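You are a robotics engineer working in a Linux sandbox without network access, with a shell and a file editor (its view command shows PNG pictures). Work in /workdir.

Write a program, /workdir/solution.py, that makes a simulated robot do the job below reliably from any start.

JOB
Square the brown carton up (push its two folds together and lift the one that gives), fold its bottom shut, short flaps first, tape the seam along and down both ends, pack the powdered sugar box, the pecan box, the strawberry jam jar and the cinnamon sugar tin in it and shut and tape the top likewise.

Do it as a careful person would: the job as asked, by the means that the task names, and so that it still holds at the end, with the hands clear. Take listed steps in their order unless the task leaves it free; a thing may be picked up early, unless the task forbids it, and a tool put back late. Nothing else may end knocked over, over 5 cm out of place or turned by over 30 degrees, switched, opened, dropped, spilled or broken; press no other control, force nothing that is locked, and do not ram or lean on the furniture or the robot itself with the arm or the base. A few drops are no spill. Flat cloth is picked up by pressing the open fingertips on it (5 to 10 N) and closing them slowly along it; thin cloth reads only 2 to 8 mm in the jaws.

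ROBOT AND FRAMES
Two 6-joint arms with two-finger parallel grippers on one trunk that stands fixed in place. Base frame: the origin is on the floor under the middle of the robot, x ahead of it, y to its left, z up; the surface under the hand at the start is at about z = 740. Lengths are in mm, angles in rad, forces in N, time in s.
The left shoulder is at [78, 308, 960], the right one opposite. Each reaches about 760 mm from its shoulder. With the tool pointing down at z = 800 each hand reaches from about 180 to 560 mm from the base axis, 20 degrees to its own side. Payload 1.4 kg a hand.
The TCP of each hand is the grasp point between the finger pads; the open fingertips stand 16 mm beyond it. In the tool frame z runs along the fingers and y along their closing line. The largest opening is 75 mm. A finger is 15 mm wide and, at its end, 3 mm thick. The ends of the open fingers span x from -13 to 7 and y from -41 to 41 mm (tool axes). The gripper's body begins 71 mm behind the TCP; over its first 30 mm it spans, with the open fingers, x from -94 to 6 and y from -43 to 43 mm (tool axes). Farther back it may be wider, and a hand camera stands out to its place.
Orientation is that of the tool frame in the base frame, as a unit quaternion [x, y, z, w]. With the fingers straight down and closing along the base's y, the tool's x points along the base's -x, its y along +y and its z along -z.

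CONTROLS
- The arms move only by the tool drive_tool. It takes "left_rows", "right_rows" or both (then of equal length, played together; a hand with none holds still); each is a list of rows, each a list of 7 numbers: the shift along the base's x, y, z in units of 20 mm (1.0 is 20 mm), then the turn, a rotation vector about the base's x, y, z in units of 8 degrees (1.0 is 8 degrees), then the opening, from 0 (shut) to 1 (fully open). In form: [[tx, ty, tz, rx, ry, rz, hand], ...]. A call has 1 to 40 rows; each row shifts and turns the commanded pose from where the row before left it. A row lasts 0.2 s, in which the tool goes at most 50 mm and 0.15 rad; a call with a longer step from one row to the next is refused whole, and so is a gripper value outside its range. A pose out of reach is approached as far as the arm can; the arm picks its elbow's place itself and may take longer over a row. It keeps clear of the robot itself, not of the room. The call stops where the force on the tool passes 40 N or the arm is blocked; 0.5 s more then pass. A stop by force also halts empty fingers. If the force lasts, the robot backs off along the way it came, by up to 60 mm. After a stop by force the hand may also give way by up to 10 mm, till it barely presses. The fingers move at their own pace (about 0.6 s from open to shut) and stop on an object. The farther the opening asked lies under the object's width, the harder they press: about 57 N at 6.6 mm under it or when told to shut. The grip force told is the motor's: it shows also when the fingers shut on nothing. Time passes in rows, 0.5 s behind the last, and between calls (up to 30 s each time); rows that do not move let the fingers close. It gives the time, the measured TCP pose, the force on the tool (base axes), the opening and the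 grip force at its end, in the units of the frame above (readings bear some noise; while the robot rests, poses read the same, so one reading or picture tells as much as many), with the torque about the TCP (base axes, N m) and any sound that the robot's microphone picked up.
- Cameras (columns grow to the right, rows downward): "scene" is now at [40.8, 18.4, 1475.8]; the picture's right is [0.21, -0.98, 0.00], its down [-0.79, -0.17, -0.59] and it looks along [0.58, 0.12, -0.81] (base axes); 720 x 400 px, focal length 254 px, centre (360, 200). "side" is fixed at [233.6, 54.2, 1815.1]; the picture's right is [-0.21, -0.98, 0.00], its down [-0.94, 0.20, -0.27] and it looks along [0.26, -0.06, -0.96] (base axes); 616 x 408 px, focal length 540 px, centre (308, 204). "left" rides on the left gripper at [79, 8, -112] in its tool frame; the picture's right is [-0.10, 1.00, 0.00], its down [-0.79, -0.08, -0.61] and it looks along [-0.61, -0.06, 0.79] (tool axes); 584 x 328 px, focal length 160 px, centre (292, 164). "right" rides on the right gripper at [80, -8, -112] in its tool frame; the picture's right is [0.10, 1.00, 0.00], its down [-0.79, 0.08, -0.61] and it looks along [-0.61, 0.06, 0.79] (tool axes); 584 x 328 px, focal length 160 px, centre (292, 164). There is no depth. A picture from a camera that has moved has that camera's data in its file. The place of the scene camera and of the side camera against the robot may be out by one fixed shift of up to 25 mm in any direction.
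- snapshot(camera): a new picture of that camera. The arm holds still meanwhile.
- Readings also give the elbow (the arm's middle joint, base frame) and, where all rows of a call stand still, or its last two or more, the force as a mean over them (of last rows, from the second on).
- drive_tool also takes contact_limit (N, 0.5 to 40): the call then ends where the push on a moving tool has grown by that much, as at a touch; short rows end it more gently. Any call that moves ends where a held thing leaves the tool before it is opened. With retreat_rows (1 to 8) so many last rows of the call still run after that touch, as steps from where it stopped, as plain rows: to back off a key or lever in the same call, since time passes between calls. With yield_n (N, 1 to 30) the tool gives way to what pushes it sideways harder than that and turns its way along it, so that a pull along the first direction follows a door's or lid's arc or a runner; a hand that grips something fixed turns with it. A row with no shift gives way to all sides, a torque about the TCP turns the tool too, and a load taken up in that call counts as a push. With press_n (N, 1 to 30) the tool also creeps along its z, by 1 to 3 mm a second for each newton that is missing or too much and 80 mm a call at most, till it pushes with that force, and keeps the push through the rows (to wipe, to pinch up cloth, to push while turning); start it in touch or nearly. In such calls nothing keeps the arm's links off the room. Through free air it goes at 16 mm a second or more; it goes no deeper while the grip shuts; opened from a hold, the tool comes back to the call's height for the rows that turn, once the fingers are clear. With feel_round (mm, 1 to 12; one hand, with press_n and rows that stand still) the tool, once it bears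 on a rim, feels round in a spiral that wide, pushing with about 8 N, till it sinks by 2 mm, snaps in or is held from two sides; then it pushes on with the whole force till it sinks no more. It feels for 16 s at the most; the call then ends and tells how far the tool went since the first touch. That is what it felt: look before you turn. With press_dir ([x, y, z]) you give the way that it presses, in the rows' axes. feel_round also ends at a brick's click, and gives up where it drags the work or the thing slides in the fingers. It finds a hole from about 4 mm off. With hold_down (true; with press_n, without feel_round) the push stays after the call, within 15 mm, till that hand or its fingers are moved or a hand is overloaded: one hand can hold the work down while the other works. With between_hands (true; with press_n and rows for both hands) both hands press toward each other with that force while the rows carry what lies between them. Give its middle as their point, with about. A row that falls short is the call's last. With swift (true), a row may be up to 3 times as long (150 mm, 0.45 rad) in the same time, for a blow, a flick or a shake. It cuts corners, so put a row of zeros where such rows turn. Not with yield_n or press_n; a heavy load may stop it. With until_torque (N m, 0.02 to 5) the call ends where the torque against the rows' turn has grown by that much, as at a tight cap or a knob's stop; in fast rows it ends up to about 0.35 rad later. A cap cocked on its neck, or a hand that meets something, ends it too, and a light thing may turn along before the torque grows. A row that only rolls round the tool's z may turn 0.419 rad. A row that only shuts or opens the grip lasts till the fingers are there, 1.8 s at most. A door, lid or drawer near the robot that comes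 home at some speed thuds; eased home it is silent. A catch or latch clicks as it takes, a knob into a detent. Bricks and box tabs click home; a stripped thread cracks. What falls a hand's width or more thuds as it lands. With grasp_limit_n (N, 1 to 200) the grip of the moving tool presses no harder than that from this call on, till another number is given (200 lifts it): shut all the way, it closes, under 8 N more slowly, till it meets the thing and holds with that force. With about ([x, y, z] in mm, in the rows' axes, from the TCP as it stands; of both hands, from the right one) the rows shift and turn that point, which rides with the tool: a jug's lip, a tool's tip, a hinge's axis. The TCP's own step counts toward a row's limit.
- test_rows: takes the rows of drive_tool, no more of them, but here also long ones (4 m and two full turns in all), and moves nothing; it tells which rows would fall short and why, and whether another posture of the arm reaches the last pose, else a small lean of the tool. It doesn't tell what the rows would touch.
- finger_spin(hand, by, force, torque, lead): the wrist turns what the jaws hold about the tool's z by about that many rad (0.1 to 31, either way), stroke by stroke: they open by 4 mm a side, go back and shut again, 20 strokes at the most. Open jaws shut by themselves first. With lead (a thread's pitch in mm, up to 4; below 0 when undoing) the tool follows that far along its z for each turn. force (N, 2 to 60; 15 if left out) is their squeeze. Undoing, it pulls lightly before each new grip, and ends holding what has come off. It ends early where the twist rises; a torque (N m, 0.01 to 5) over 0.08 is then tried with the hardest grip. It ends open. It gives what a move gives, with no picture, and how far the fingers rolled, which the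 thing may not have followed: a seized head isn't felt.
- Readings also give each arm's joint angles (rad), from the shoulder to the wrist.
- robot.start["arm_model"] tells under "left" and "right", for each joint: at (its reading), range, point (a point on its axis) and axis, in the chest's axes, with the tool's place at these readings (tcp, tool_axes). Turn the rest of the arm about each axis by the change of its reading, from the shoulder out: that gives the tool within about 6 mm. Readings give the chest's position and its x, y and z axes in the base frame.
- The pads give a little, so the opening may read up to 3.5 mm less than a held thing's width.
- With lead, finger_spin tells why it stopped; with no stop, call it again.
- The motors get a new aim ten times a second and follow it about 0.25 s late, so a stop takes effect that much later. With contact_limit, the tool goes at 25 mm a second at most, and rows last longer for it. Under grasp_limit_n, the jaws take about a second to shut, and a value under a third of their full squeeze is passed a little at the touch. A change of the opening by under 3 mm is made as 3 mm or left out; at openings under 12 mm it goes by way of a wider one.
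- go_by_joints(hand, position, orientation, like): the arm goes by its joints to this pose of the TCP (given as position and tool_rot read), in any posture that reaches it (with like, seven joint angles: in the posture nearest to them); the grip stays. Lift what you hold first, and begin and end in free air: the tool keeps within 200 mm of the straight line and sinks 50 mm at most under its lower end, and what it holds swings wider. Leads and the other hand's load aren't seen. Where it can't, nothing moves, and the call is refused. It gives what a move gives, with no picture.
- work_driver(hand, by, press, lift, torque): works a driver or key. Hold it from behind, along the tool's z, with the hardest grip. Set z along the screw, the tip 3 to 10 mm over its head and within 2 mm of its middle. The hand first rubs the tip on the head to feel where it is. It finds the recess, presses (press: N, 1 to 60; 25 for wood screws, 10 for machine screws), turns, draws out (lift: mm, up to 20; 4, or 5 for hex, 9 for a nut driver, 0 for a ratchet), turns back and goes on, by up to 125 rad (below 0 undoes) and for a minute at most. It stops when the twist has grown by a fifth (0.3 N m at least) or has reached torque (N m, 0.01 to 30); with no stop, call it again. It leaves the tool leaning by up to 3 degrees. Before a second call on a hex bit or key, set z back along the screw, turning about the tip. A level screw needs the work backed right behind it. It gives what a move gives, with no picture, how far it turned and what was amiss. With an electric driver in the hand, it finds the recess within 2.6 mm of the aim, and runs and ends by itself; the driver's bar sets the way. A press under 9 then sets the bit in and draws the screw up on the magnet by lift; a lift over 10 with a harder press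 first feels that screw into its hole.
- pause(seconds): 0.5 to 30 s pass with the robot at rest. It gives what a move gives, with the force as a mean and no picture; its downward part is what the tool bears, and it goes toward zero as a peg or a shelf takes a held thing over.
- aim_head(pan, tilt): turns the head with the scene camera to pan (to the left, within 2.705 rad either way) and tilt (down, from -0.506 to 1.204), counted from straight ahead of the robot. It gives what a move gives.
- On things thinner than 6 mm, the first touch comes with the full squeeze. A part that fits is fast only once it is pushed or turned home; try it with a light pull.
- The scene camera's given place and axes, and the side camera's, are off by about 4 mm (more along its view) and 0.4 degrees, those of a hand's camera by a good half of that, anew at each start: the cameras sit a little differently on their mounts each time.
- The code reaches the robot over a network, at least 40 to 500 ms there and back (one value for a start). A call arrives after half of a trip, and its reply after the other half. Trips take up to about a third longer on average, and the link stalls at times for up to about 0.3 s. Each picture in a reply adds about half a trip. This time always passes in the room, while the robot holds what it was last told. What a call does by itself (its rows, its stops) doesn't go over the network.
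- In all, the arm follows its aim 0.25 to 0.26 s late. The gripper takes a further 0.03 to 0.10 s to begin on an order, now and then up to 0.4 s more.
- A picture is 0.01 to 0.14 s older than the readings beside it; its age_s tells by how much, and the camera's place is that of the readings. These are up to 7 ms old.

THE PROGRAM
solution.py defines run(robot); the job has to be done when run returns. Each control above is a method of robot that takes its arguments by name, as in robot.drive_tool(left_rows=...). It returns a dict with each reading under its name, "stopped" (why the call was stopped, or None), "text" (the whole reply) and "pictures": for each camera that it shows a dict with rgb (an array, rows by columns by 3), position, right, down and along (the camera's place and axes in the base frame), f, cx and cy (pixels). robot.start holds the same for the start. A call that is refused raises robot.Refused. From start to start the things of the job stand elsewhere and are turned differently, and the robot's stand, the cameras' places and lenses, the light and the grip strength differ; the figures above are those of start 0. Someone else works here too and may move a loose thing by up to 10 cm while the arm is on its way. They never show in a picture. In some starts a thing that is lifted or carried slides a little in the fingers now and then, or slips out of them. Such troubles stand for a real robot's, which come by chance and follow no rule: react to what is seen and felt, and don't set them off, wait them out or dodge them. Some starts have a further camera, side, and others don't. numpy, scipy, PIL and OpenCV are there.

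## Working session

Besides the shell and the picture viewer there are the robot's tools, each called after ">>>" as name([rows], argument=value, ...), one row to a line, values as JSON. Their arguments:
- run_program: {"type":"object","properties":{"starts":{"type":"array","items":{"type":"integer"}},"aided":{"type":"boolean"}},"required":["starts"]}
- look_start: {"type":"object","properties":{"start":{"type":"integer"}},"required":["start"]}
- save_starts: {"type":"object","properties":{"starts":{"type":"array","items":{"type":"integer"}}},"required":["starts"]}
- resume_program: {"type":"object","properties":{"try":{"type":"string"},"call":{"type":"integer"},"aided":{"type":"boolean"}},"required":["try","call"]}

Start 0 reads:
t: 0.0
left_position: [289.3, 419.1, 948.9]
left_tool_rot: [-0.007, 1.0, -0.003, -0.016]
left_ft_force: [1.0, -0.7, -0.1]
left_torque: [-0.02, 0.02, -0.01]
left_grip_width: 75.1
left_grip_force: 0.1
left_joint angles: [-0.408, 0.136, 0.0, 1.808, 1.227, 1.578, -0.394]
left_elbow: [111.1, 321.8, 1222.0]
right_position: [358.4, -265.2, 950.8]
right_tool_rot: [-0.004, 1.0, 0.011, 0.006]
right_ft_force: [-1.3, -0.5, -0.3]
right_torque: [0.03, -0.03, 0.0]
right_grip_width: 75.1
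right_grip_force: 0.1
right_joint angles: [0.091, 0.267, 0.0, 1.635, 1.223, 1.55, 0.084]
right_elbow: [148.9, -292.1, 1214.9]
chest position: [0.1, -0.0, 960.0]
chest axes: [[1.0, 0.0, 0.0], [0.0, 1.0, 0.0], [0.0, 0.0, 1.0]]
head pan, tilt: [0.208, 0.941]
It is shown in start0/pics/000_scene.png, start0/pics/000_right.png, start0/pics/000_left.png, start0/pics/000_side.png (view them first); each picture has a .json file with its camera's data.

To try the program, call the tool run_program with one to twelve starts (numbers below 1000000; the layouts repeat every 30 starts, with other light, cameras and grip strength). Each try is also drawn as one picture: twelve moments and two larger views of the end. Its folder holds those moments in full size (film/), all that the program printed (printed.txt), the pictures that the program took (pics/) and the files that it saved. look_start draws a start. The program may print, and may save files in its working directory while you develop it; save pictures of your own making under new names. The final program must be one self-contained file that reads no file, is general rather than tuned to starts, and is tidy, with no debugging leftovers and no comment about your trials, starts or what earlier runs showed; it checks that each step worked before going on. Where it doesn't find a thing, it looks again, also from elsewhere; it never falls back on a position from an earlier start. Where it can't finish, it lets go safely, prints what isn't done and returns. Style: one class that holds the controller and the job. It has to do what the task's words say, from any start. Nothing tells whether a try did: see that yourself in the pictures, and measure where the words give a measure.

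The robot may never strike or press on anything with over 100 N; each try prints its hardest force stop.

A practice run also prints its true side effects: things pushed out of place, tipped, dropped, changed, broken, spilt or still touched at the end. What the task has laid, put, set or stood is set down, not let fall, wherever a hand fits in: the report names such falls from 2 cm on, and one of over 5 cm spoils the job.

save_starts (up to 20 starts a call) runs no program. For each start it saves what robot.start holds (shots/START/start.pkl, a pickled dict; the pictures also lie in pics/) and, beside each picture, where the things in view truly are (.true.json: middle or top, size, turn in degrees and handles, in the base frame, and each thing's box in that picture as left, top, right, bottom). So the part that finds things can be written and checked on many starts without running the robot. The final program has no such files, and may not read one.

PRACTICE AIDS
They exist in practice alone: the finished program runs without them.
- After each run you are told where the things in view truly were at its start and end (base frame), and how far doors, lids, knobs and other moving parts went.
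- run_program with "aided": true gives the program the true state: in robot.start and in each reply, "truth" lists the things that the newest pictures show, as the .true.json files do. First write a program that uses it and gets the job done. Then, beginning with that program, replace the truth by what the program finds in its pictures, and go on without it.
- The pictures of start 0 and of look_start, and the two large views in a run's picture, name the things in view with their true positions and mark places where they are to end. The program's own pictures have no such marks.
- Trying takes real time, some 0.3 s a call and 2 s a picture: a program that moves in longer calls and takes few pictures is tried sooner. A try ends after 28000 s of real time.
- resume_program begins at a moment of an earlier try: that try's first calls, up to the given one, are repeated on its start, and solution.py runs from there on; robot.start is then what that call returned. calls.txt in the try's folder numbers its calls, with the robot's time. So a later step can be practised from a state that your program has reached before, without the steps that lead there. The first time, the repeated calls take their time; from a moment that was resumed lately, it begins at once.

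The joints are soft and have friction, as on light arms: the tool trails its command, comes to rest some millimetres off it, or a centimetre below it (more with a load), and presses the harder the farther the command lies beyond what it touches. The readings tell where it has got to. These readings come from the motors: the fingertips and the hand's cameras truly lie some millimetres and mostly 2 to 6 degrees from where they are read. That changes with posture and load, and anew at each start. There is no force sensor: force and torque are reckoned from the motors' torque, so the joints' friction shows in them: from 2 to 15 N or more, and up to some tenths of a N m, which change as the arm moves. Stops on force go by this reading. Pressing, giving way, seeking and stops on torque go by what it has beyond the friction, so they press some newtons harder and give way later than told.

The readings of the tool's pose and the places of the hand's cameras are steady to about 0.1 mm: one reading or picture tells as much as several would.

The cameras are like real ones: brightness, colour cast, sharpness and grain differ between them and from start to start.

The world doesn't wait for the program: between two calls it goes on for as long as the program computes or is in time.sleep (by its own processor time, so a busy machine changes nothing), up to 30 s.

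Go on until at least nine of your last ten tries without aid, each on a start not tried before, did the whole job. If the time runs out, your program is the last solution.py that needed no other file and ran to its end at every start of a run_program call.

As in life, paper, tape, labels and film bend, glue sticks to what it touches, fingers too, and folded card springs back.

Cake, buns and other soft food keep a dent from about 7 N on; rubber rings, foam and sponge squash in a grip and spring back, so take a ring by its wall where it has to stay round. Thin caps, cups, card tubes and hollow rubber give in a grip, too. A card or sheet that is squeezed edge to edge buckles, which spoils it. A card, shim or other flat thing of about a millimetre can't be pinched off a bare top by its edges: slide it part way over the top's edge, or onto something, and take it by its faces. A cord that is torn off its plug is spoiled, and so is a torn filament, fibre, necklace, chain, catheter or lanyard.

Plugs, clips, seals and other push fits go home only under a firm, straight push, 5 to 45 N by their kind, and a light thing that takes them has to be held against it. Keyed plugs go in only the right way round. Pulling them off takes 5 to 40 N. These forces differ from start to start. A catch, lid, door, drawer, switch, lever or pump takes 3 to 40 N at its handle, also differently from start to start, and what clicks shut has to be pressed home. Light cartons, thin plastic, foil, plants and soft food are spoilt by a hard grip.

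```bash
cd /workdir; ls -laR . | head -50; nproc; free -g; python3 -V; for f in start0/pics/*.json; do echo $f; cat $f; echo; done
```

```text
.:
total 16
drwxr-xr-x  4 agent agent 4096 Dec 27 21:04 .
drwxr-xr-x 22 root  root  4096 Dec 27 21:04 ..
drwxr-xr-x  2 agent agent 4096 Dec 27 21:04 pics
drwxr-xr-x  3 agent agent 4096 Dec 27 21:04 start0

./pics:
total 8
drwxr-xr-x 2 agent agent 4096 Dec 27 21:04 .
drwxr-xr-x 4 agent agent 4096 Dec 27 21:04 ..

./start0:
total 12
drwxr-xr-x 3 agent agent 4096 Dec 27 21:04 .
drwxr-xr-x 4 agent agent 4096 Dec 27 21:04 ..
drwxr-xr-x 2 agent agent 4096 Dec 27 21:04 pics

./start0/pics:
total 1396
drwxr-xr-x 2 agent agent   4096 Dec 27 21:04 .
drwxr-xr-x 3 agent agent   4096 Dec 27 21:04 ..
-rw-r--r-- 1 agent agent    198 Jan  1  1970 000_left.json
-rw-r--r-- 1 agent agent 331912 Jan  1  1970 000_left.png
-rw-r--r-- 1 agent agent    197 Jan  1  1970 000_right.json
-rw-r--r-- 1 agent agent 281538 Jan  1  1970 000_right.png
-rw-r--r-- 1 agent agent    192 Jan  1  1970 000_scene.json
-rw-r--r-- 1 agent agent 427894 Jan  1  1970 000_scene.png
-rw-r--r-- 1 agent agent    196 Jan  1  1970 000_side.json
-rw-r--r-- 1 agent agent 353708 Jan  1  1970 000_side.png
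2
               total        used        free      shared  buff/cache   available
Mem:               3           0           3           0           0           3
Swap:              0           0           0
Python 3.13.15
start0/pics/000_left.json
{"position": [213.9, 425.5, 1063.5], "right": [0.0826, 0.9966, -0.0089], "down": [0.8073, -0.0617, 0.5869], "along": [0.5844, -0.0557, -0.8096], "f": 160.3, "cx": 292.0, "cy": 164.0, "age_s": 0.035}
start0/pics/000_right.json
{"position": [277.2, -275.2, 1061.4], "right": [-0.1056, 0.9942, 0.0218], "down": [0.7789, 0.0691, 0.6233], "along": [0.6182, 0.0828, -0.7817], "f": 160.3, "cx": 292.0, "cy": 164.0, "age_s": 0.024}
start0/pics/000_scene.json
{"position": [40.8, 18.4, 1475.8], "right": [0.2069, -0.9784, 0.0], "down": [-0.7901, -0.1671, -0.5897], "along": [0.5769, 0.122, -0.8076], "f": 254.2, "cx": 360.0, "cy": 200.0, "age_s": 0.04}
start0/pics/000_side.json
{"position": [233.6, 54.2, 1815.1], "right": [-0.2104, -0.9776, 0.0], "down": [-0.9412, 0.2026, -0.2704], "along": [0.2643, -0.0569, -0.9627], "f": 540.1, "cx": 308.0, "cy": 204.0, "age_s": 0.025}
```

View /workdir/start0/pics/000_scene.png

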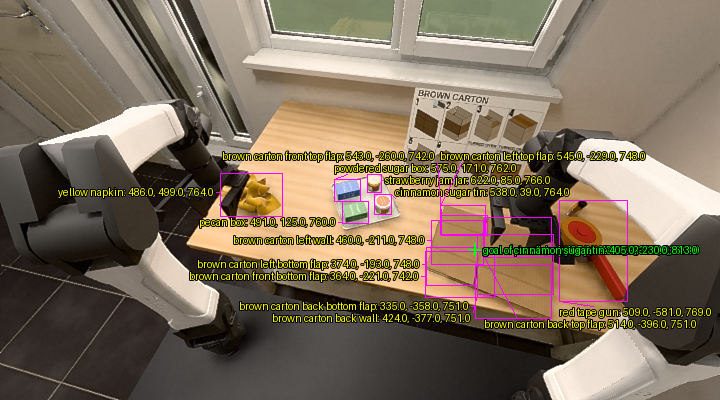

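View /workdir/start0/pics/000_side.png

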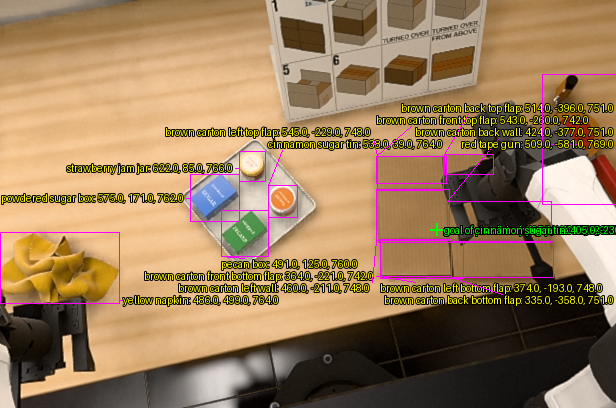

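View /workdir/start0/pics/000_left.png

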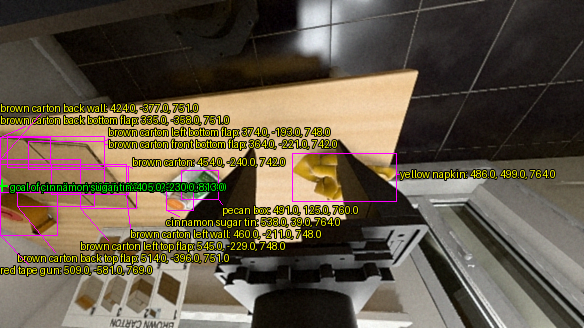

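View /workdir/start0/pics/000_right.png

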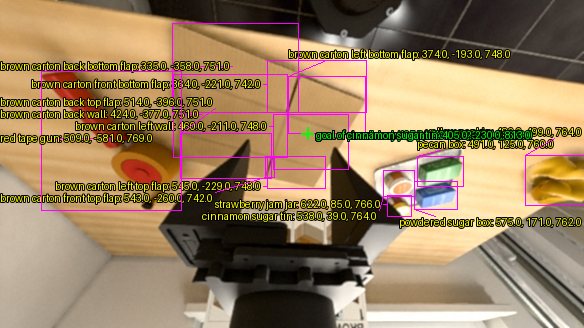

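>>> save_starts(starts=[0,1,2,3,4,5,6,7,8,9,10,11,12,13,14,15,16,17,18,19])

```text
shots/0: start.pkl, pics/000_scene.true.json, pics/000_right.true.json, pics/000_left.true.json, pics/000_side.true.json
shots/1: start.pkl, pics/000_scene.true.json, pics/000_right.true.json, pics/000_left.true.json, pics/000_side.true.json
shots/2: start.pkl, pics/000_scene.true.json, pics/000_right.true.json, pics/000_left.true.json, pics/000_side.true.json
shots/3: start.pkl, pics/000_scene.true.json, pics/000_right.true.json, pics/000_left.true.json, pics/000_side.true.json
shots/4: start.pkl, pics/000_scene.true.json, pics/000_right.true.json, pics/000_left.true.json, pics/000_side.true.json
shots/5: start.pkl, pics/000_scene.true.json, pics/000_right.true.json, pics/000_left.true.json, pics/000_side.true.json
shots/6: start.pkl, pics/000_scene.true.json, pics/000_right.true.json, pics/000_left.true.json, pics/000_side.true.json
shots/7: start.pkl, pics/000_scene.true.json, pics/000_right.true.json, pics/000_left.true.json, pics/000_side.true.json
shots/8: start.pkl, pics/000_scene.true.json, pics/000_right.true.json, pics/000_left.true.json, pics/000_side.true.json
shots/9: start.pkl, pics/000_scene.true.json, pics/000_right.true.json, pics/000_left.true.json, pics/000_side.true.json
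shots/10: start.pkl, pics/000_scene.true.json, pics/000_right.true.json, pics/000_left.true.json, pics/000_side.true.json
shots/11: start.pkl, pics/000_scene.true.json, pics/000_right.true.json, pics/000_left.true.json, pics/000_side.true.json
shots/12: start.pkl, pics/000_scene.true.json, pics/000_right.true.json, pics/000_left.true.json, pics/000_side.true.json
shots/13: start.pkl, pics/000_scene.true.json, pics/000_right.true.json, pics/000_left.true.json, pics/000_side.true.json
shots/14: start.pkl, pics/000_scene.true.json, pics/000_right.true.json, pics/000_left.true.json, pics/000_side.true.json
shots/15: start.pkl, pics/000_scene.true.json, pics/000_right.true.json, pics/000_left.true.json, pics/000_side.true.json
shots/16: start.pkl, pics/000_scene.true.json, pics/000_right.true.json, pics/000_left.true.json, pics/000_side.true.json
shots/17: start.pkl, pics/000_scene.true.json, pics/000_right.true.json, pics/000_left.true.json, pics/000_side.true.json
shots/18: start.pkl, pics/000_scene.true.json, pics/000_right.true.json, pics/000_left.true.json, pics/000_side.true.json
shots/19: start.pkl, pics/000_scene.true.json, pics/000_right.true.json, pics/000_left.true.json, pics/000_side.true.json
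```

>>> save_starts(starts=[20,21,22,23,24,25,26,27,28,29])

```text
shots/20: start.pkl, pics/000_scene.true.json, pics/000_right.true.json, pics/000_left.true.json, pics/000_side.true.json
shots/21: start.pkl, pics/000_scene.true.json, pics/000_right.true.json, pics/000_left.true.json, pics/000_side.true.json
shots/22: start.pkl, pics/000_scene.true.json, pics/000_right.true.json, pics/000_left.true.json, pics/000_side.true.json
shots/23: start.pkl, pics/000_scene.true.json, pics/000_right.true.json, pics/000_left.true.json, pics/000_side.true.json
shots/24: start.pkl, pics/000_scene.true.json, pics/000_right.true.json, pics/000_left.true.json, pics/000_side.true.json
shots/25: start.pkl, pics/000_scene.true.json, pics/000_right.true.json, pics/000_left.true.json, pics/000_side.true.json
shots/26: start.pkl, pics/000_scene.true.json, pics/000_right.true.json, pics/000_left.true.json, pics/000_side.true.json
shots/27: start.pkl, pics/000_scene.true.json, pics/000_right.true.json, pics/000_left.true.json, pics/000_side.true.json
shots/28: start.pkl, pics/000_scene.true.json, pics/000_right.true.json, pics/000_left.true.json, pics/000_side.true.json
shots/29: start.pkl, pics/000_scene.true.json, pics/000_right.true.json, pics/000_left.true.json, pics/000_side.true.json
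```

```bash
cd /workdir; ls shots/0 shots/0/pics; cat shots/0/pics/000_scene.true.json; echo; python3 -c "
import pickle
s=pickle.load(open('shots/0/start.pkl','rb'))
for k,v in s.items():
    if k=='pictures':
        for n,p in v.items(): print(n,{a:(b if a!='rgb' else b.shape) for a,b in p.items()})
    else: print(k,v)
"; pip list 2>/dev/null
```

```text
shots/0:
pics
start.pkl

shots/0/pics:
000_left.json
000_left.png
000_left.true.json
000_right.json
000_right.png
000_right.true.json
000_scene.json
000_scene.png
000_scene.true.json
000_side.json
000_side.png
000_side.true.json
{"time_s": 0.0, "things": [{"name": "brown carton", "centre": [454.0, -240.0, 742.0], "size": [200.0, 111.0, 4.0], "yaw": -102.0, "tilt": 0, "foot_top_z": [740.0, 743.0]}, {"name": "powdered sugar box", "centre": [575.0, 171.0, 762.0], "size": [50.0, 80.0, 36.0], "yaw": -152.0, "tilt": 0, "foot_top_z": [744.0, 780.0], "box": [334, 179, 360, 201]}, {"name": "brown carton inside", "top": [405.0, -230.0, 813.0], "size": [188.0, 128.0], "yaw": -102.0}, {"name": "pecan box", "centre": [491.0, 125.0, 760.0], "size": [48.0, 76.0, 32.0], "yaw": -152.0, "tilt": 0, "foot_top_z": [744.0, 776.0], "box": [342, 201, 368, 223]}, {"name": "strawberry jam jar", "centre": [622.0, 85.0, 766.0], "size": [50.0, 50.0, 44.0], "yaw": -152.0, "tilt": 0, "foot_top_z": [744.0, 788.0], "box": [367, 174, 381, 192]}, {"name": "cinnamon sugar tin", "centre": [538.0, 39.0, 764.0], "size": [55.0, 55.0, 40.0], "yaw": -152.0, "tilt": 0, "foot_top_z": [744.0, 784.0], "box": [374, 194, 391, 214]}, {"name": "brown carton front bottom flap", "centre": [364.0, -221.0, 742.0], "handles": [[344.0, -184.0, 742.0]], "moves": "turns", "axis": [0.21, 0.98, 0.0], "pivot": [399.0, -229.0, 742.0], "now": 0.0, "shut_open": [90.0, 0.0], "box":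 [425, 251, 494, 297]}, {"name": "brown carton left bottom flap", "centre": [374.0, -193.0, 748.0], "handles": [[343.0, -209.0, 749.0]], "moves": "turns", "axis": [-0.21, -0.98, 0.03], "pivot": [409.0, -200.0, 748.0], "now": 0.0, "shut_open": [90.0, 0.0], "box": [426, 247, 477, 285]}, {"name": "brown carton back bottom flap", "centre": [335.0, -358.0, 751.0], "handles": [[302.0, -384.0, 751.0]], "moves": "turns", "axis": [-0.21, -0.98, 0.0], "pivot": [370.0, -366.0, 751.0], "now": 0.0, "shut_open": [90.0, 0.0], "box": [475, 265, 551, 318]}, {"name": "brown carton left wall", "centre": [460.0, -211.0, 748.0], "moves": "turns", "axis": [-0.98, 0.21, 0.0], "pivot": [445.0, -279.0, 749.0], "now": 2.0, "shut_open": [90.0, 0.0], "box": [431, 220, 483, 264]}, {"name": "brown carton back wall", "centre": [424.0, -377.0, 751.0], "moves": "turns", "axis": [-0.98, 0.21, 0.0], "pivot": [403.0, -475.0, 749.0], "now": 178.0, "shut_open": [90.0, 0.0], "box": [477, 234, 553, 294]}, {"name": "brown carton left top flap", "centre": [545.0, -229.0, 748.0], "handles": [[572.0, -235.0, 748.0]], "moves": "turns", "axis": [0.21, 0.98, -0.03], "pivot": [511.0, -222.0, 748.0], "now": 0.0, "shut_open": [90.0, 0.0], "box": [440, 205, 485, 234]}, {"name": "brown carton front top flap", "centre": [543.0, -260.0, 742.0], "handles": [[570.0, -265.0, 742.0]], "moves": "turns", "axis": [-0.21, -0.98, 0.0], "pivot": [508.0, -252.0, 742.0], "now": 0.0, "shut_open": [90.0, 0.0], "box": [441, 215, 487, 235]}, {"name": "yellow napkin", "centre": [486.0, 499.0, 764.0], "corners": [[426.0, 423.0, 741.0], [474.0, 381.0, 745.0], [576.0, 560.0, 749.0], [487.0, 633.0, 740.0]], "top_z": 820.0, "own_corners": [[453.0, 529.0, 741.0], [474.0, 381.0, 745.0], [515.0, 525.0, 799.0], [494.0, 623.0, 729.0]], "lies_open": 0.22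, "box": [220, 173, 282, 216]}, {"name": "brown carton back top flap", "centre": [514.0, -396.0, 751.0], "handles": [[540.0, -402.0, 751.0]], "moves": "turns", "axis": [0.21, 0.98, 0.0], "pivot": [479.0, -389.0, 751.0], "now": 0.0, "shut_open": [90.0, 0.0], "box": [484, 217, 551, 257]}, {"name": "red tape gun", "centre": [509.0, -581.0, 769.0], "size": [307.0, 125.0, 58.0], "yaw": 13.0, "tilt": 0, "foot_top_z": [740.0, 798.0], "handles": [[421.0, -619.0, 769.0]], "box": [559, 200, 627, 301]}]}
stopped None
text t: 0.0
left_position: [289.3, 419.1, 948.9]
left_tool_rot: [-0.007, 1.0, -0.003, -0.016]
left_ft_force: [1.0, -0.7, -0.1]
left_torque: [-0.02, 0.02, -0.01]
left_grip_width: 75.1
left_grip_force: 0.1
left_joint angles: [-0.408, 0.136, 0.0, 1.808, 1.227, 1.578, -0.394]
left_elbow: [111.1, 321.8, 1222.0]
right_position: [358.4, -265.2, 950.8]
right_tool_rot: [-0.004, 1.0, 0.011, 0.006]
right_ft_force: [-1.3, -0.5, -0.3]
right_torque: [0.03, -0.03, 0.0]
right_grip_width: 75.1
right_grip_force: 0.1
right_joint angles: [0.091, 0.267, 0.0, 1.635, 1.223, 1.55, 0.084]
right_elbow: [148.9, -292.1, 1214.9]
chest position: [0.1, -0.0, 960.0]
chest axes: [[1.0, 0.0, 0.0], [0.0, 1.0, 0.0], [0.0, 0.0, 1.0]]
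head pan, tilt: [0.208, 0.941]
t 0.0
left_position [289.3, 419.1, 948.9]
left_tool_rot [-0.007, 1.0, -0.003, -0.016]
left_ft_force [1.0, -0.7, -0.1]
left_torque [-0.02, 0.02, -0.01]
left_grip_width 75.1
left_grip_force 0.1
left_joint angles [-0.408, 0.136, 0.0, 1.808, 1.227, 1.578, -0.394]
left_elbow [111.1, 321.8, 1222.0]
right_position [358.4, -265.2, 950.8]
right_tool_rot [-0.004, 1.0, 0.011, 0.006]
right_ft_force [-1.3, -0.5, -0.3]
right_torque [0.03, -0.03, 0.0]
right_grip_width 75.1
right_grip_force 0.1
right_joint angles [0.091, 0.267, 0.0, 1.635, 1.223, 1.55, 0.084]
right_elbow [148.9, -292.1, 1214.9]
chest position [0.1, -0.0, 960.0]
chest axes [[1.0, 0.0, 0.0], [0.0, 1.0, 0.0], [0.0, 0.0, 1.0]]
head pan, tilt [0.208, 0.941]
scene {'position': array([  40.8,   18.4, 1475.8]), 'right': array([ 0.2069, -0.9784,  0.    ]), 'down': array([-0.7901, -0.1671, -0.5897]), 'along': array([ 0.5769,  0.122 , -0.8076]), 'f': 254.2, 'cx': 360.0, 'cy': 200.0, 'age_s': 0.04, 'rgb': (400, 720, 3)}
right {'position': array([ 277.2, -275.2, 1061.4]), 'right': array([-0.1056,  0.9942,  0.0218]), 'down': array([0.7789, 0.0691, 0.6233]), 'along': array([ 0.6182,  0.0828, -0.7817]), 'f': 160.3, 'cx': 292.0, 'cy': 164.0, 'age_s': 0.024, 'rgb': (328, 584, 3)}
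left {'position': array([ 213.9,  425.5, 1063.5]), 'right': array([ 0.0826,  0.9966, -0.0089]), 'down': array([ 0.8073, -0.0617,  0.5869]), 'along': array([ 0.5844, -0.0557, -0.8096]), 'f': 160.3, 'cx': 292.0, 'cy': 164.0, 'age_s': 0.035, 'rgb': (328, 584, 3)}
side {'position': array([ 233.6,   54.2, 1815.1]), 'right': array([-0.2104, -0.9776,  0.    ]), 'down': array([-0.9412,  0.2026, -0.2704]), 'along': array([ 0.2643, -0.0569, -0.9627]), 'f': 540.1, 'cx': 308.0, 'cy': 204.0, 'age_s': 0.025, 'rgb': (408, 616, 3)}
arm_model {'left': {'at': [-0.40911, 0.13648, 0.0, 1.80886, 1.22749, 1.5776, -0.3941], 'range': [[-2.58309, 3.01942], [-1.53589, 2.05949], [0.0, 0.0], [0.03491, 3.05433], [-1.53589, 1.53589], [0.03491, 3.10669], [-2.05949, 2.05949]], 'point': [[60.0, 300.0, -40.9], [78.4, 307.9, 0.0], [78.4, 307.9, 0.0], [111.3, 322.2, 261.5], [340.7, 421.7, 227.7], [374.7, 436.5, 152.5], [337.4, 420.5, 118.5]], 'axis': [[0.0, 0.0, -1.0], [-0.3978, 0.9175, 0.0], [0.0, 0.0, 0.0], [-0.3978, 0.9175, 0.0], [-0.3978, 0.9175, 0.0], [0.917, 0.3976, -0.0314], [0.0315, 0.0063, 0.9995]], 'slides': [False, False, False, False, False, False, False], 'tcp': [289.3, 419.1, -11.1], 'tool_axes': [[-0.9994, -0.0148, 0.0316], [-0.015, 0.9999, -0.0058], [-0.0315, -0.0063, -0.9995]]}, 'right': {'at': [0.09163, 0.26651, 0.0, 1.63625, 1.22417, 1.54898, 0.08395], 'range': [[-2.58309, 3.01942], [-1.53589, 2.05949], [0.0, 0.0], [0.03491, 3.05433], [-1.53589, 1.53589], [0.03491, 3.10669], [-2.05949, 2.05949]], 'point': [[60.0, -300.0, -40.9], [79.9, -298.1, 0.0], [79.9, -298.1, 0.0], [149.1, -291.8, 254.7], [399.3, -268.8, 231.6], [439.7, -265.1, 158.2], [400.8, -267.9, 122.3]], 'axis': [[0.0, 0.0, 1.0], [-0.0915, 0.9958, 0.0], [0.0, 0.0, 0.0], [-0.0915, 0.9958, 0.0], [-0.0915, 0.9958, 0.0], [-0.9957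, -0.0915, -0.0148], [0.0127, 0.023, -0.9997]], 'slides': [False, False, False, False, False, False, False], 'tcp': [358.5, -265.2, -9.2], 'tool_axes': [[-0.9999, -0.0077, -0.0129], [-0.008, 0.9997, 0.0229], [0.0127, 0.023, -0.9997]]}}
```

```bash
cd /workdir; python3 -c "
import numpy, scipy, cv2, PIL
print(numpy.__version__, scipy.__version__, cv2.__version__, PIL.__version__)
try:
    import matplotlib; print('mpl', matplotlib.__version__)
except Exception as e: print(e)
"; python3 -c "
import json,glob,pickle
for i in range(30):
    th={}
    for f in glob.glob(f'shots/{i}/pics/*.true.json'):
        for t in json.load(open(f))['things']: th[t['name']]=t
    s=pickle.load(open(f'shots/{i}/start.pkl','rb'))
    print(i, list(s['pictures']), s['chest position'], s['head pan, tilt'], s['left_position'], s['right_position'])
    for n,t in th.items():
        if 'flap' in n or 'wall' in n: continue
        print('    ',n,t.get('centre',t.get('top')),t.get('size'),t.get('yaw'),t.get('handles',''))
" | head -130
```

```text
2.3.5 1.16.1 4.12.0 12.3.0
No module named 'matplotlib'
0 ['scene', 'right', 'left', 'side'] [0.1, -0.0, 960.0] [0.208, 0.941] [289.3, 419.1, 948.9] [358.4, -265.2, 950.8]
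     brown carton [454.0, -240.0, 742.0] [200.0, 111.0, 4.0] -102.0 
     powdered sugar box [575.0, 171.0, 762.0] [50.0, 80.0, 36.0] -152.0 
     brown carton inside [405.0, -230.0, 813.0] [188.0, 128.0] -102.0 
     pecan box [491.0, 125.0, 760.0] [48.0, 76.0, 32.0] -152.0 
     strawberry jam jar [622.0, 85.0, 766.0] [50.0, 50.0, 44.0] -152.0 
     cinnamon sugar tin [538.0, 39.0, 764.0] [55.0, 55.0, 40.0] -152.0 
     yellow napkin [486.0, 499.0, 764.0] None None 
     red tape gun [509.0, -581.0, 769.0] [307.0, 125.0, 58.0] 13.0 [[421.0, -619.0, 769.0]]
1 ['scene', 'right', 'left', 'side'] [-0.1, -0.2, 960.2] [0.161, 0.937] [343.9, 196.6, 951.5] [262.3, -66.2, 989.3]
     powdered sugar box [651.0, 267.0, 762.0] [50.0, 80.0, 36.0] 153.0 
     brown carton inside [460.0, -92.0, 813.0] [188.0, 128.0] -116.0 
     pecan box [566.0, 311.0, 760.0] [48.0, 76.0, 32.0] 153.0 
     strawberry jam jar [607.0, 180.0, 766.0] [50.0, 50.0, 44.0] 153.0 
     cinnamon sugar tin [521.0, 223.0, 764.0] [55.0, 55.0, 40.0] 153.0 
     toppings tray [587.0, 246.0, 746.0] [200.0, 200.0, 12.0] 153.0 
2 ['scene', 'right', 'left', 'side'] [0.2, 0.1, 960.0] [-0.25, 0.836] [300.3, 391.3, 950.2] [286.4, -273.4, 998.8]
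     brown carton [414.0, -271.0, 742.0] [200.0, 111.0, 4.0] -99.0 
     powdered sugar box [472.0, -14.0, 762.0] [50.0, 80.0, 36.0] 45.0 
     brown carton inside [365.0, -263.0, 813.0] [188.0, 128.0] -99.0 
     pecan box [540.0, 54.0, 760.0] [48.0, 76.0, 32.0] 45.0 
     strawberry jam jar [403.0, 56.0, 766.0] [50.0, 50.0, 44.0] 45.0 
     cinnamon sugar tin [471.0, 123.0, 764.0] [55.0, 55.0, 40.0] 45.0 
     yellow napkin [436.0, 499.0, 764.0] None None 
     toppings tray [472.0, 54.0, 746.0] [200.0, 200.0, 12.0] 45.0 
3 ['scene', 'right', 'left', 'side'] [-0.1, -0.1, 959.9] [0.115, 0.97] [250.5, 476.1, 1003.5] [320.9, -92.9, 953.4]
     brown carton [520.0, -86.0, 742.0] [200.0, 111.0, 4.0] -83.0 
     powdered sugar box [468.0, 283.0, 762.0] [50.0, 80.0, 36.0] -99.0 
     brown carton inside [471.0, -92.0, 813.0] [188.0, 128.0] -83.0 
     pecan box [453.0, 188.0, 760.0] [48.0, 76.0, 32.0] -99.0 
     strawberry jam jar [565.0, 268.0, 766.0] [50.0, 50.0, 44.0] -99.0 
     cinnamon sugar tin [550.0, 173.0, 764.0] [55.0, 55.0, 40.0] -99.0 
     yellow napkin [536.0, 549.0, 764.0] None None 
     toppings tray [508.0, 228.0, 746.0] [200.0, 200.0, 12.0] -99.0 
4 ['scene', 'right', 'left', 'side'] [0.1, -0.2, 960.1] [-0.089, 1.019] [374.6, 449.4, 953.8] [295.2, -263.7, 973.1]
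     brown carton [471.0, -225.0, 742.0] [200.0, 111.0, 4.0] -74.0 
     powdered sugar box [432.0, 3.0, 762.0] [50.0, 80.0, 36.0] -3.0 
     brown carton inside [423.0, -239.0, 813.0] [188.0, 128.0] -74.0 
     pecan box [528.0, -2.0, 760.0] [48.0, 76.0, 32.0] -3.0 
     strawberry jam jar [437.0, 101.0, 766.0] [50.0, 50.0, 44.0] -3.0 
     cinnamon sugar tin [533.0, 96.0, 764.0] [55.0, 55.0, 40.0] -3.0 
     yellow napkin [486.0, 449.0, 764.0] None None 
     toppings tray [483.0, 49.0, 746.0] [200.0, 200.0, 12.0] -3.0 
5 ['scene', 'right', 'left', 'side'] [0.0, 0.1, 960.0] [-0.052, 0.888] [326.3, 522.2, 955.3] [313.3, -121.7, 992.0]
     brown carton [489.0, -123.0, 742.0] [200.0, 111.0, 4.0] -111.0 
     powdered sugar box [556.0, 156.0, 762.0] [50.0, 80.0, 36.0] 120.0 
     brown carton inside [442.0, -106.0, 813.0] [188.0, 128.0] -111.0 
     pecan box [508.0, 239.0, 760.0] [48.0, 76.0, 32.0] 120.0 
     strawberry jam jar [471.0, 106.0, 766.0] [50.0, 50.0, 44.0] 120.0 
     cinnamon sugar tin [423.0, 189.0, 764.0] [55.0, 55.0, 40.0] 120.0 
     yellow napkin [486.0, 549.0, 764.0] None None 
     toppings tray [490.0, 173.0, 746.0] [200.0, 200.0, 12.0] 120.0 
6 ['scene', 'right', 'left', 'side'] [-0.2, 0.1, 960.0] [0.086, 0.976] [275.7, 447.7, 1004.9] [303.5, -138.3, 977.0]
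     brown carton [514.0, -141.0, 742.0] [200.0, 111.0, 4.0] -69.0 
     powdered sugar box [521.0, 94.0, 762.0] [50.0, 80.0, 36.0] -18.0 
     brown carton inside [468.0, -159.0, 813.0] [188.0, 128.0] -69.0 
     pecan box [613.0, 64.0, 760.0] [48.0, 76.0, 32.0] -18.0 
     strawberry jam jar [552.0, 187.0, 766.0] [50.0, 50.0, 44.0] -18.0 
     cinnamon sugar tin [643.0, 158.0, 764.0] [55.0, 55.0, 40.0] -18.0 
     yellow napkin [536.0, 599.0, 764.0] None None 
7 ['scene', 'right', 'left', 'side'] [-0.1, -0.1, 960.0] [-0.318, 1.201] [317.2, 534.4, 954.3] [316.5, -107.7, 951.8]
     brown carton [530.0, -87.0, 742.0] [200.0, 111.0, 4.0] -92.0 
     powdered sugar box [538.0, 199.0, 762.0] [50.0, 80.0, 36.0] 151.0 
     brown carton inside [481.0, -85.0, 813.0] [188.0, 128.0] -92.0 
     pecan box [454.0, 245.0, 760.0] [48.0, 76.0, 32.0] 151.0 
     strawberry jam jar [491.0, 113.0, 766.0] [50.0, 50.0, 44.0] 151.0 
     cinnamon sugar tin [407.0, 159.0, 764.0] [55.0, 55.0, 40.0] 151.0 
     yellow napkin [536.0, 599.0, 764.0] None None 
     toppings tray [473.0, 180.0, 746.0] [200.0, 200.0, 12.0] 151.0 
8 ['scene', 'right', 'left', 'side'] [0.1, 0.1, 960.0] [-0.15, 0.981] [294.2, 406.6, 951.2] [377.5, -264.0, 952.1]
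     brown carton [556.0, -266.0, 742.0] [200.0, 111.0, 4.0] -108.0 
     powdered sugar box [485.0, 123.0, 762.0] [50.0, 80.0, 36.0] -108.0 
     brown carton inside [509.0, -250.0, 813.0] [188.0, 128.0] -108.0 
     pecan box [455.0, 32.0, 760.0] [48.0, 76.0, 32.0] -108.0 
     strawberry jam jar [578.0, 93.0, 766.0] [50.0, 50.0, 44.0] -108.0 
     cinnamon sugar tin [548.0, 2.0, 764.0] [55.0, 55.0, 40.0] -108.0 
     yellow napkin [486.0, 499.0, 764.0] None None 
9 ['scene', 'right', 'left', 'side'] [-0.3, 0.3, 960.1] [-0.176, 1.105] [304.5, 381.1, 949.4] [261.6, -296.2, 950.9]
     brown carton [487.0, -318.0, 742.0] [200.0, 111.0, 4.0] -119.0 
     powdered sugar box [396.0, 40.0, 762.0] [50.0, 80.0, 36.0] -67.0 
     brown carton inside [444.0, -294.0, 813.0] [188.0, 128.0] -119.0 
     pecan box [434.0, -48.0, 760.0] [48.0, 76.0, 32.0] -67.0 
     strawberry jam jar [486.0, 78.0, 766.0] [50.0, 50.0, 44.0] -67.0 
     cinnamon sugar tin [524.0, -10.0, 764.0] [55.0, 55.0, 40.0] -67.0 
     yellow napkin [486.0, 449.0, 764.0] None None 
     toppings tray [459.0, 15.0, 746.0] [200.0, 200.0, 12.0] -67.0 
10 ['scene', 'right', 'left', 'side'] [-0.1, -0.0, 960.0] [0.15, 1.033] [318.6, 94.6, 953.0] [345.8, -189.7, 951.2]
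     brown carton [451.0, -147.0, 742.0] [200.0, 111.0, 4.0] -108.0 
     powdered sugar box [366.0, 246.0, 762.0] [50.0, 80.0, 36.0] -118.0 
     brown carton inside [404.0, -132.0, 813.0] [188.0, 128.0] -108.0 
     pecan box [321.0, 162.0, 760.0] [48.0, 76.0, 32.0] -118.0 
     strawberry jam jar [453.0, 200.0, 766.0] [50.0, 50.0, 44.0] -118.0 
     cinnamon sugar tin [407.0, 115.0, 764.0] [55.0, 55.0, 40.0] -118.0 
     toppings tray [386.0, 181.0, 746.0] [200.0, 200.0, 12.0] -118.0 
     carton leaflet [708.0, -105.0, 873.0] [420.0, 193.0, 265.0] -98.0 
11 ['scene', 'right', 'left', 'side'] [0.0, 0.1, 959.9] [0.169, 0.862] [356.3, 480.1, 954.2] [324.3, -226.9, 950.6]
     brown carton [445.0, -210.0, 742.0] [200.0, 111.0, 4.0] -90.0 
     powdered sugar box [616.0, 90.0, 762.0] [50.0, 80.0, 36.0] 97.0 
     brown carton inside [395.0, -210.0, 813.0] [188.0, 128.0] -90.0 
     pecan box [604.0, 186.0, 760.0] [48.0, 76.0, 32.0] 97.0 
     strawberry jam jar [518.0, 78.0, 766.0] [50.0, 50.0, 44.0] 97.0 
     cinnamon sugar tin [506.0, 173.0, 764.0] [55.0, 55.0, 40.0] 97.0 
     yellow napkin [486.0, 549.0, 764.0] None None 
     red tape gun [495.0, -545.0, 769.0] [307.0, 125.0, 58.0] 5.0 [[403.0, -570.0, 769.0]]
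12 ['scene', 'right', 'left', 'side'] [0.1, -0.1, 960.0] [-0.206, 0.998] [376.9, 440.7, 952.5] [280.1, -281.9, 949.9]
     brown carton [496.0, -242.0, 742.0] [200.0, 111.0, 4.0] -88.0 
     powdered sugar box [555.0, -36.0, 762.0] [50.0, 80.0, 36.0] 90.0 
     brown carton inside [447.0, -243.0, 813.0] [188.0, 128.0] -88.0 
     pecan box [555.0, 60.0, 760.0] [48.0, 76.0, 32.0] 90.0 
     strawberry jam jar [457.0, -36.0, 766.0] [50.0, 50.0, 44.0] 90.0 
     cinnamon sugar tin [457.0, 60.0, 764.0] [55.0, 55.0, 40.0] 90.0 
     yellow napkin [486.0, 549.0, 764.0] None None 
     red tape gun [469.0, -568.0, 769.0] [307.0, 125.0, 58.0] -9.0 [[374.0, -570.0, 769.0]]
13 ['scene', 'right', 'left', 'side'] [0.1, 0.1, 960.1] [0.291, 1.115] [306.0, 132.1, 1003.2] [316.8, -101.4, 953.1]
     brown carton [404.0, -111.0, 742.0] [200.0, 111.0, 4.0] -104.0 
     powdered sugar box [419.0, 268.0, 762.0] [50.0, 80.0, 36.0] -179.0 
     brown carton inside [356.0, -98.0, 813.0] [188.0, 128.0] -104.0 
     pecan box [323.0, 267.0, 760.0] [48.0, 76.0, 32.0] -179.0 
     strawberry jam jar [420.0, 170.0, 766.0] [50.0, 50.0, 44.0] -179.0 
     cinnamon sugar tin [324.0, 169.0, 764.0] [55.0, 55.0, 40.0] -179.0 
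     toppings tray [372.0, 220.0, 746.0] [200.0, 200.0, 12.0] -179.0 
     carton leaflet [704.0, -110.0, 873.0] [420.0, 193.0, 265.0] -91.0 
14 ['scene', 'right', 'left', 'side'] [0.0, -0.1, 960.1] [0.126, 1.124] [357.8, 169.0, 952.7] [312.8, -118.7, 952.2]
     brown carton [405.0, -114.0, 742.0] [200.0, 111.0, 4.0] -118.0 
     powdered sugar box [308.0, 255.0, 762.0] [50.0, 80.0, 36.0] -95.0 
     brown carton inside [361.0, -90.0, 813.0] [188.0, 128.0] -118.0 
     pecan box [299.0, 160.0, 760.0] [48.0, 76.0, 32.0] -95.0 
     strawberry jam jar [405.0, 246.0, 766.0] [50.0, 50.0, 44.0] -95.0 
     cinnamon sugar tin [396.0, 151.0, 764.0] [55.0, 55.0, 40.0] -95.0 
     toppings tray [351.0, 203.0, 746.0] [200.0, 200.0, 12.0] -95.0 Exception ignored on flushing sys.stdout:
BrokenPipeError: [Errno 32] Broken pipe
```

```bash
cd /workdir; mkdir -p tools view; cat > tools/sheet.py <<'E'
import sys, cv2, numpy as np
def sheet(files, out, cols, scale=1.0, labels=None):
    ims=[cv2.imread(f) if isinstance(f,str) else f for f in files]
    ims=[cv2.resize(i,None,fx=scale,fy=scale,interpolation=cv2.INTER_AREA if scale<1 else cv2.INTER_CUBIC) for i in ims]
    h=max(i.shape[0] for i in ims); w=max(i.shape[1] for i in ims)
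    rows=(len(ims)+cols-1)//cols
    S=np.zeros((rows*h,cols*w,3),np.uint8)
    for k,i in enumerate(ims):
        r,c=divmod(k,cols); S[r*h:r*h+i.shape[0],c*w:c*w+i.shape[1]]=i
        if labels: cv2.putText(S,str(labels[k]),(c*w+4,r*h+16),0,0.55,(0,255,255),2)
    cv2.imwrite(out,S)
if __name__=='__main__':
    out=sys.argv[1]; cols=int(sys.argv[2]); sc=float(sys.argv[3]); fs=sys.argv[4:]
    sheet(fs,out,cols,sc,[f.split('/')[-1][:-4] if 'shots' not in f else f.split('/')[1] for f in fs])
E
python3 tools/sheet.py view/a.png 3 0.9 $(for i in 0 1 2 3 4 5 6 7 8 9 10 11; do echo shots/$i/pics/000_scene.png; done)
python3 - <<'E'
import cv2
i=cv2.imread('shots/0/pics/000_side.png'); cv2.imwrite('view/b.png',cv2.resize(i,None,fx=2.5,fy=2.5,interpolation=cv2.INTER_CUBIC))
E
```

```text
(no output)
```

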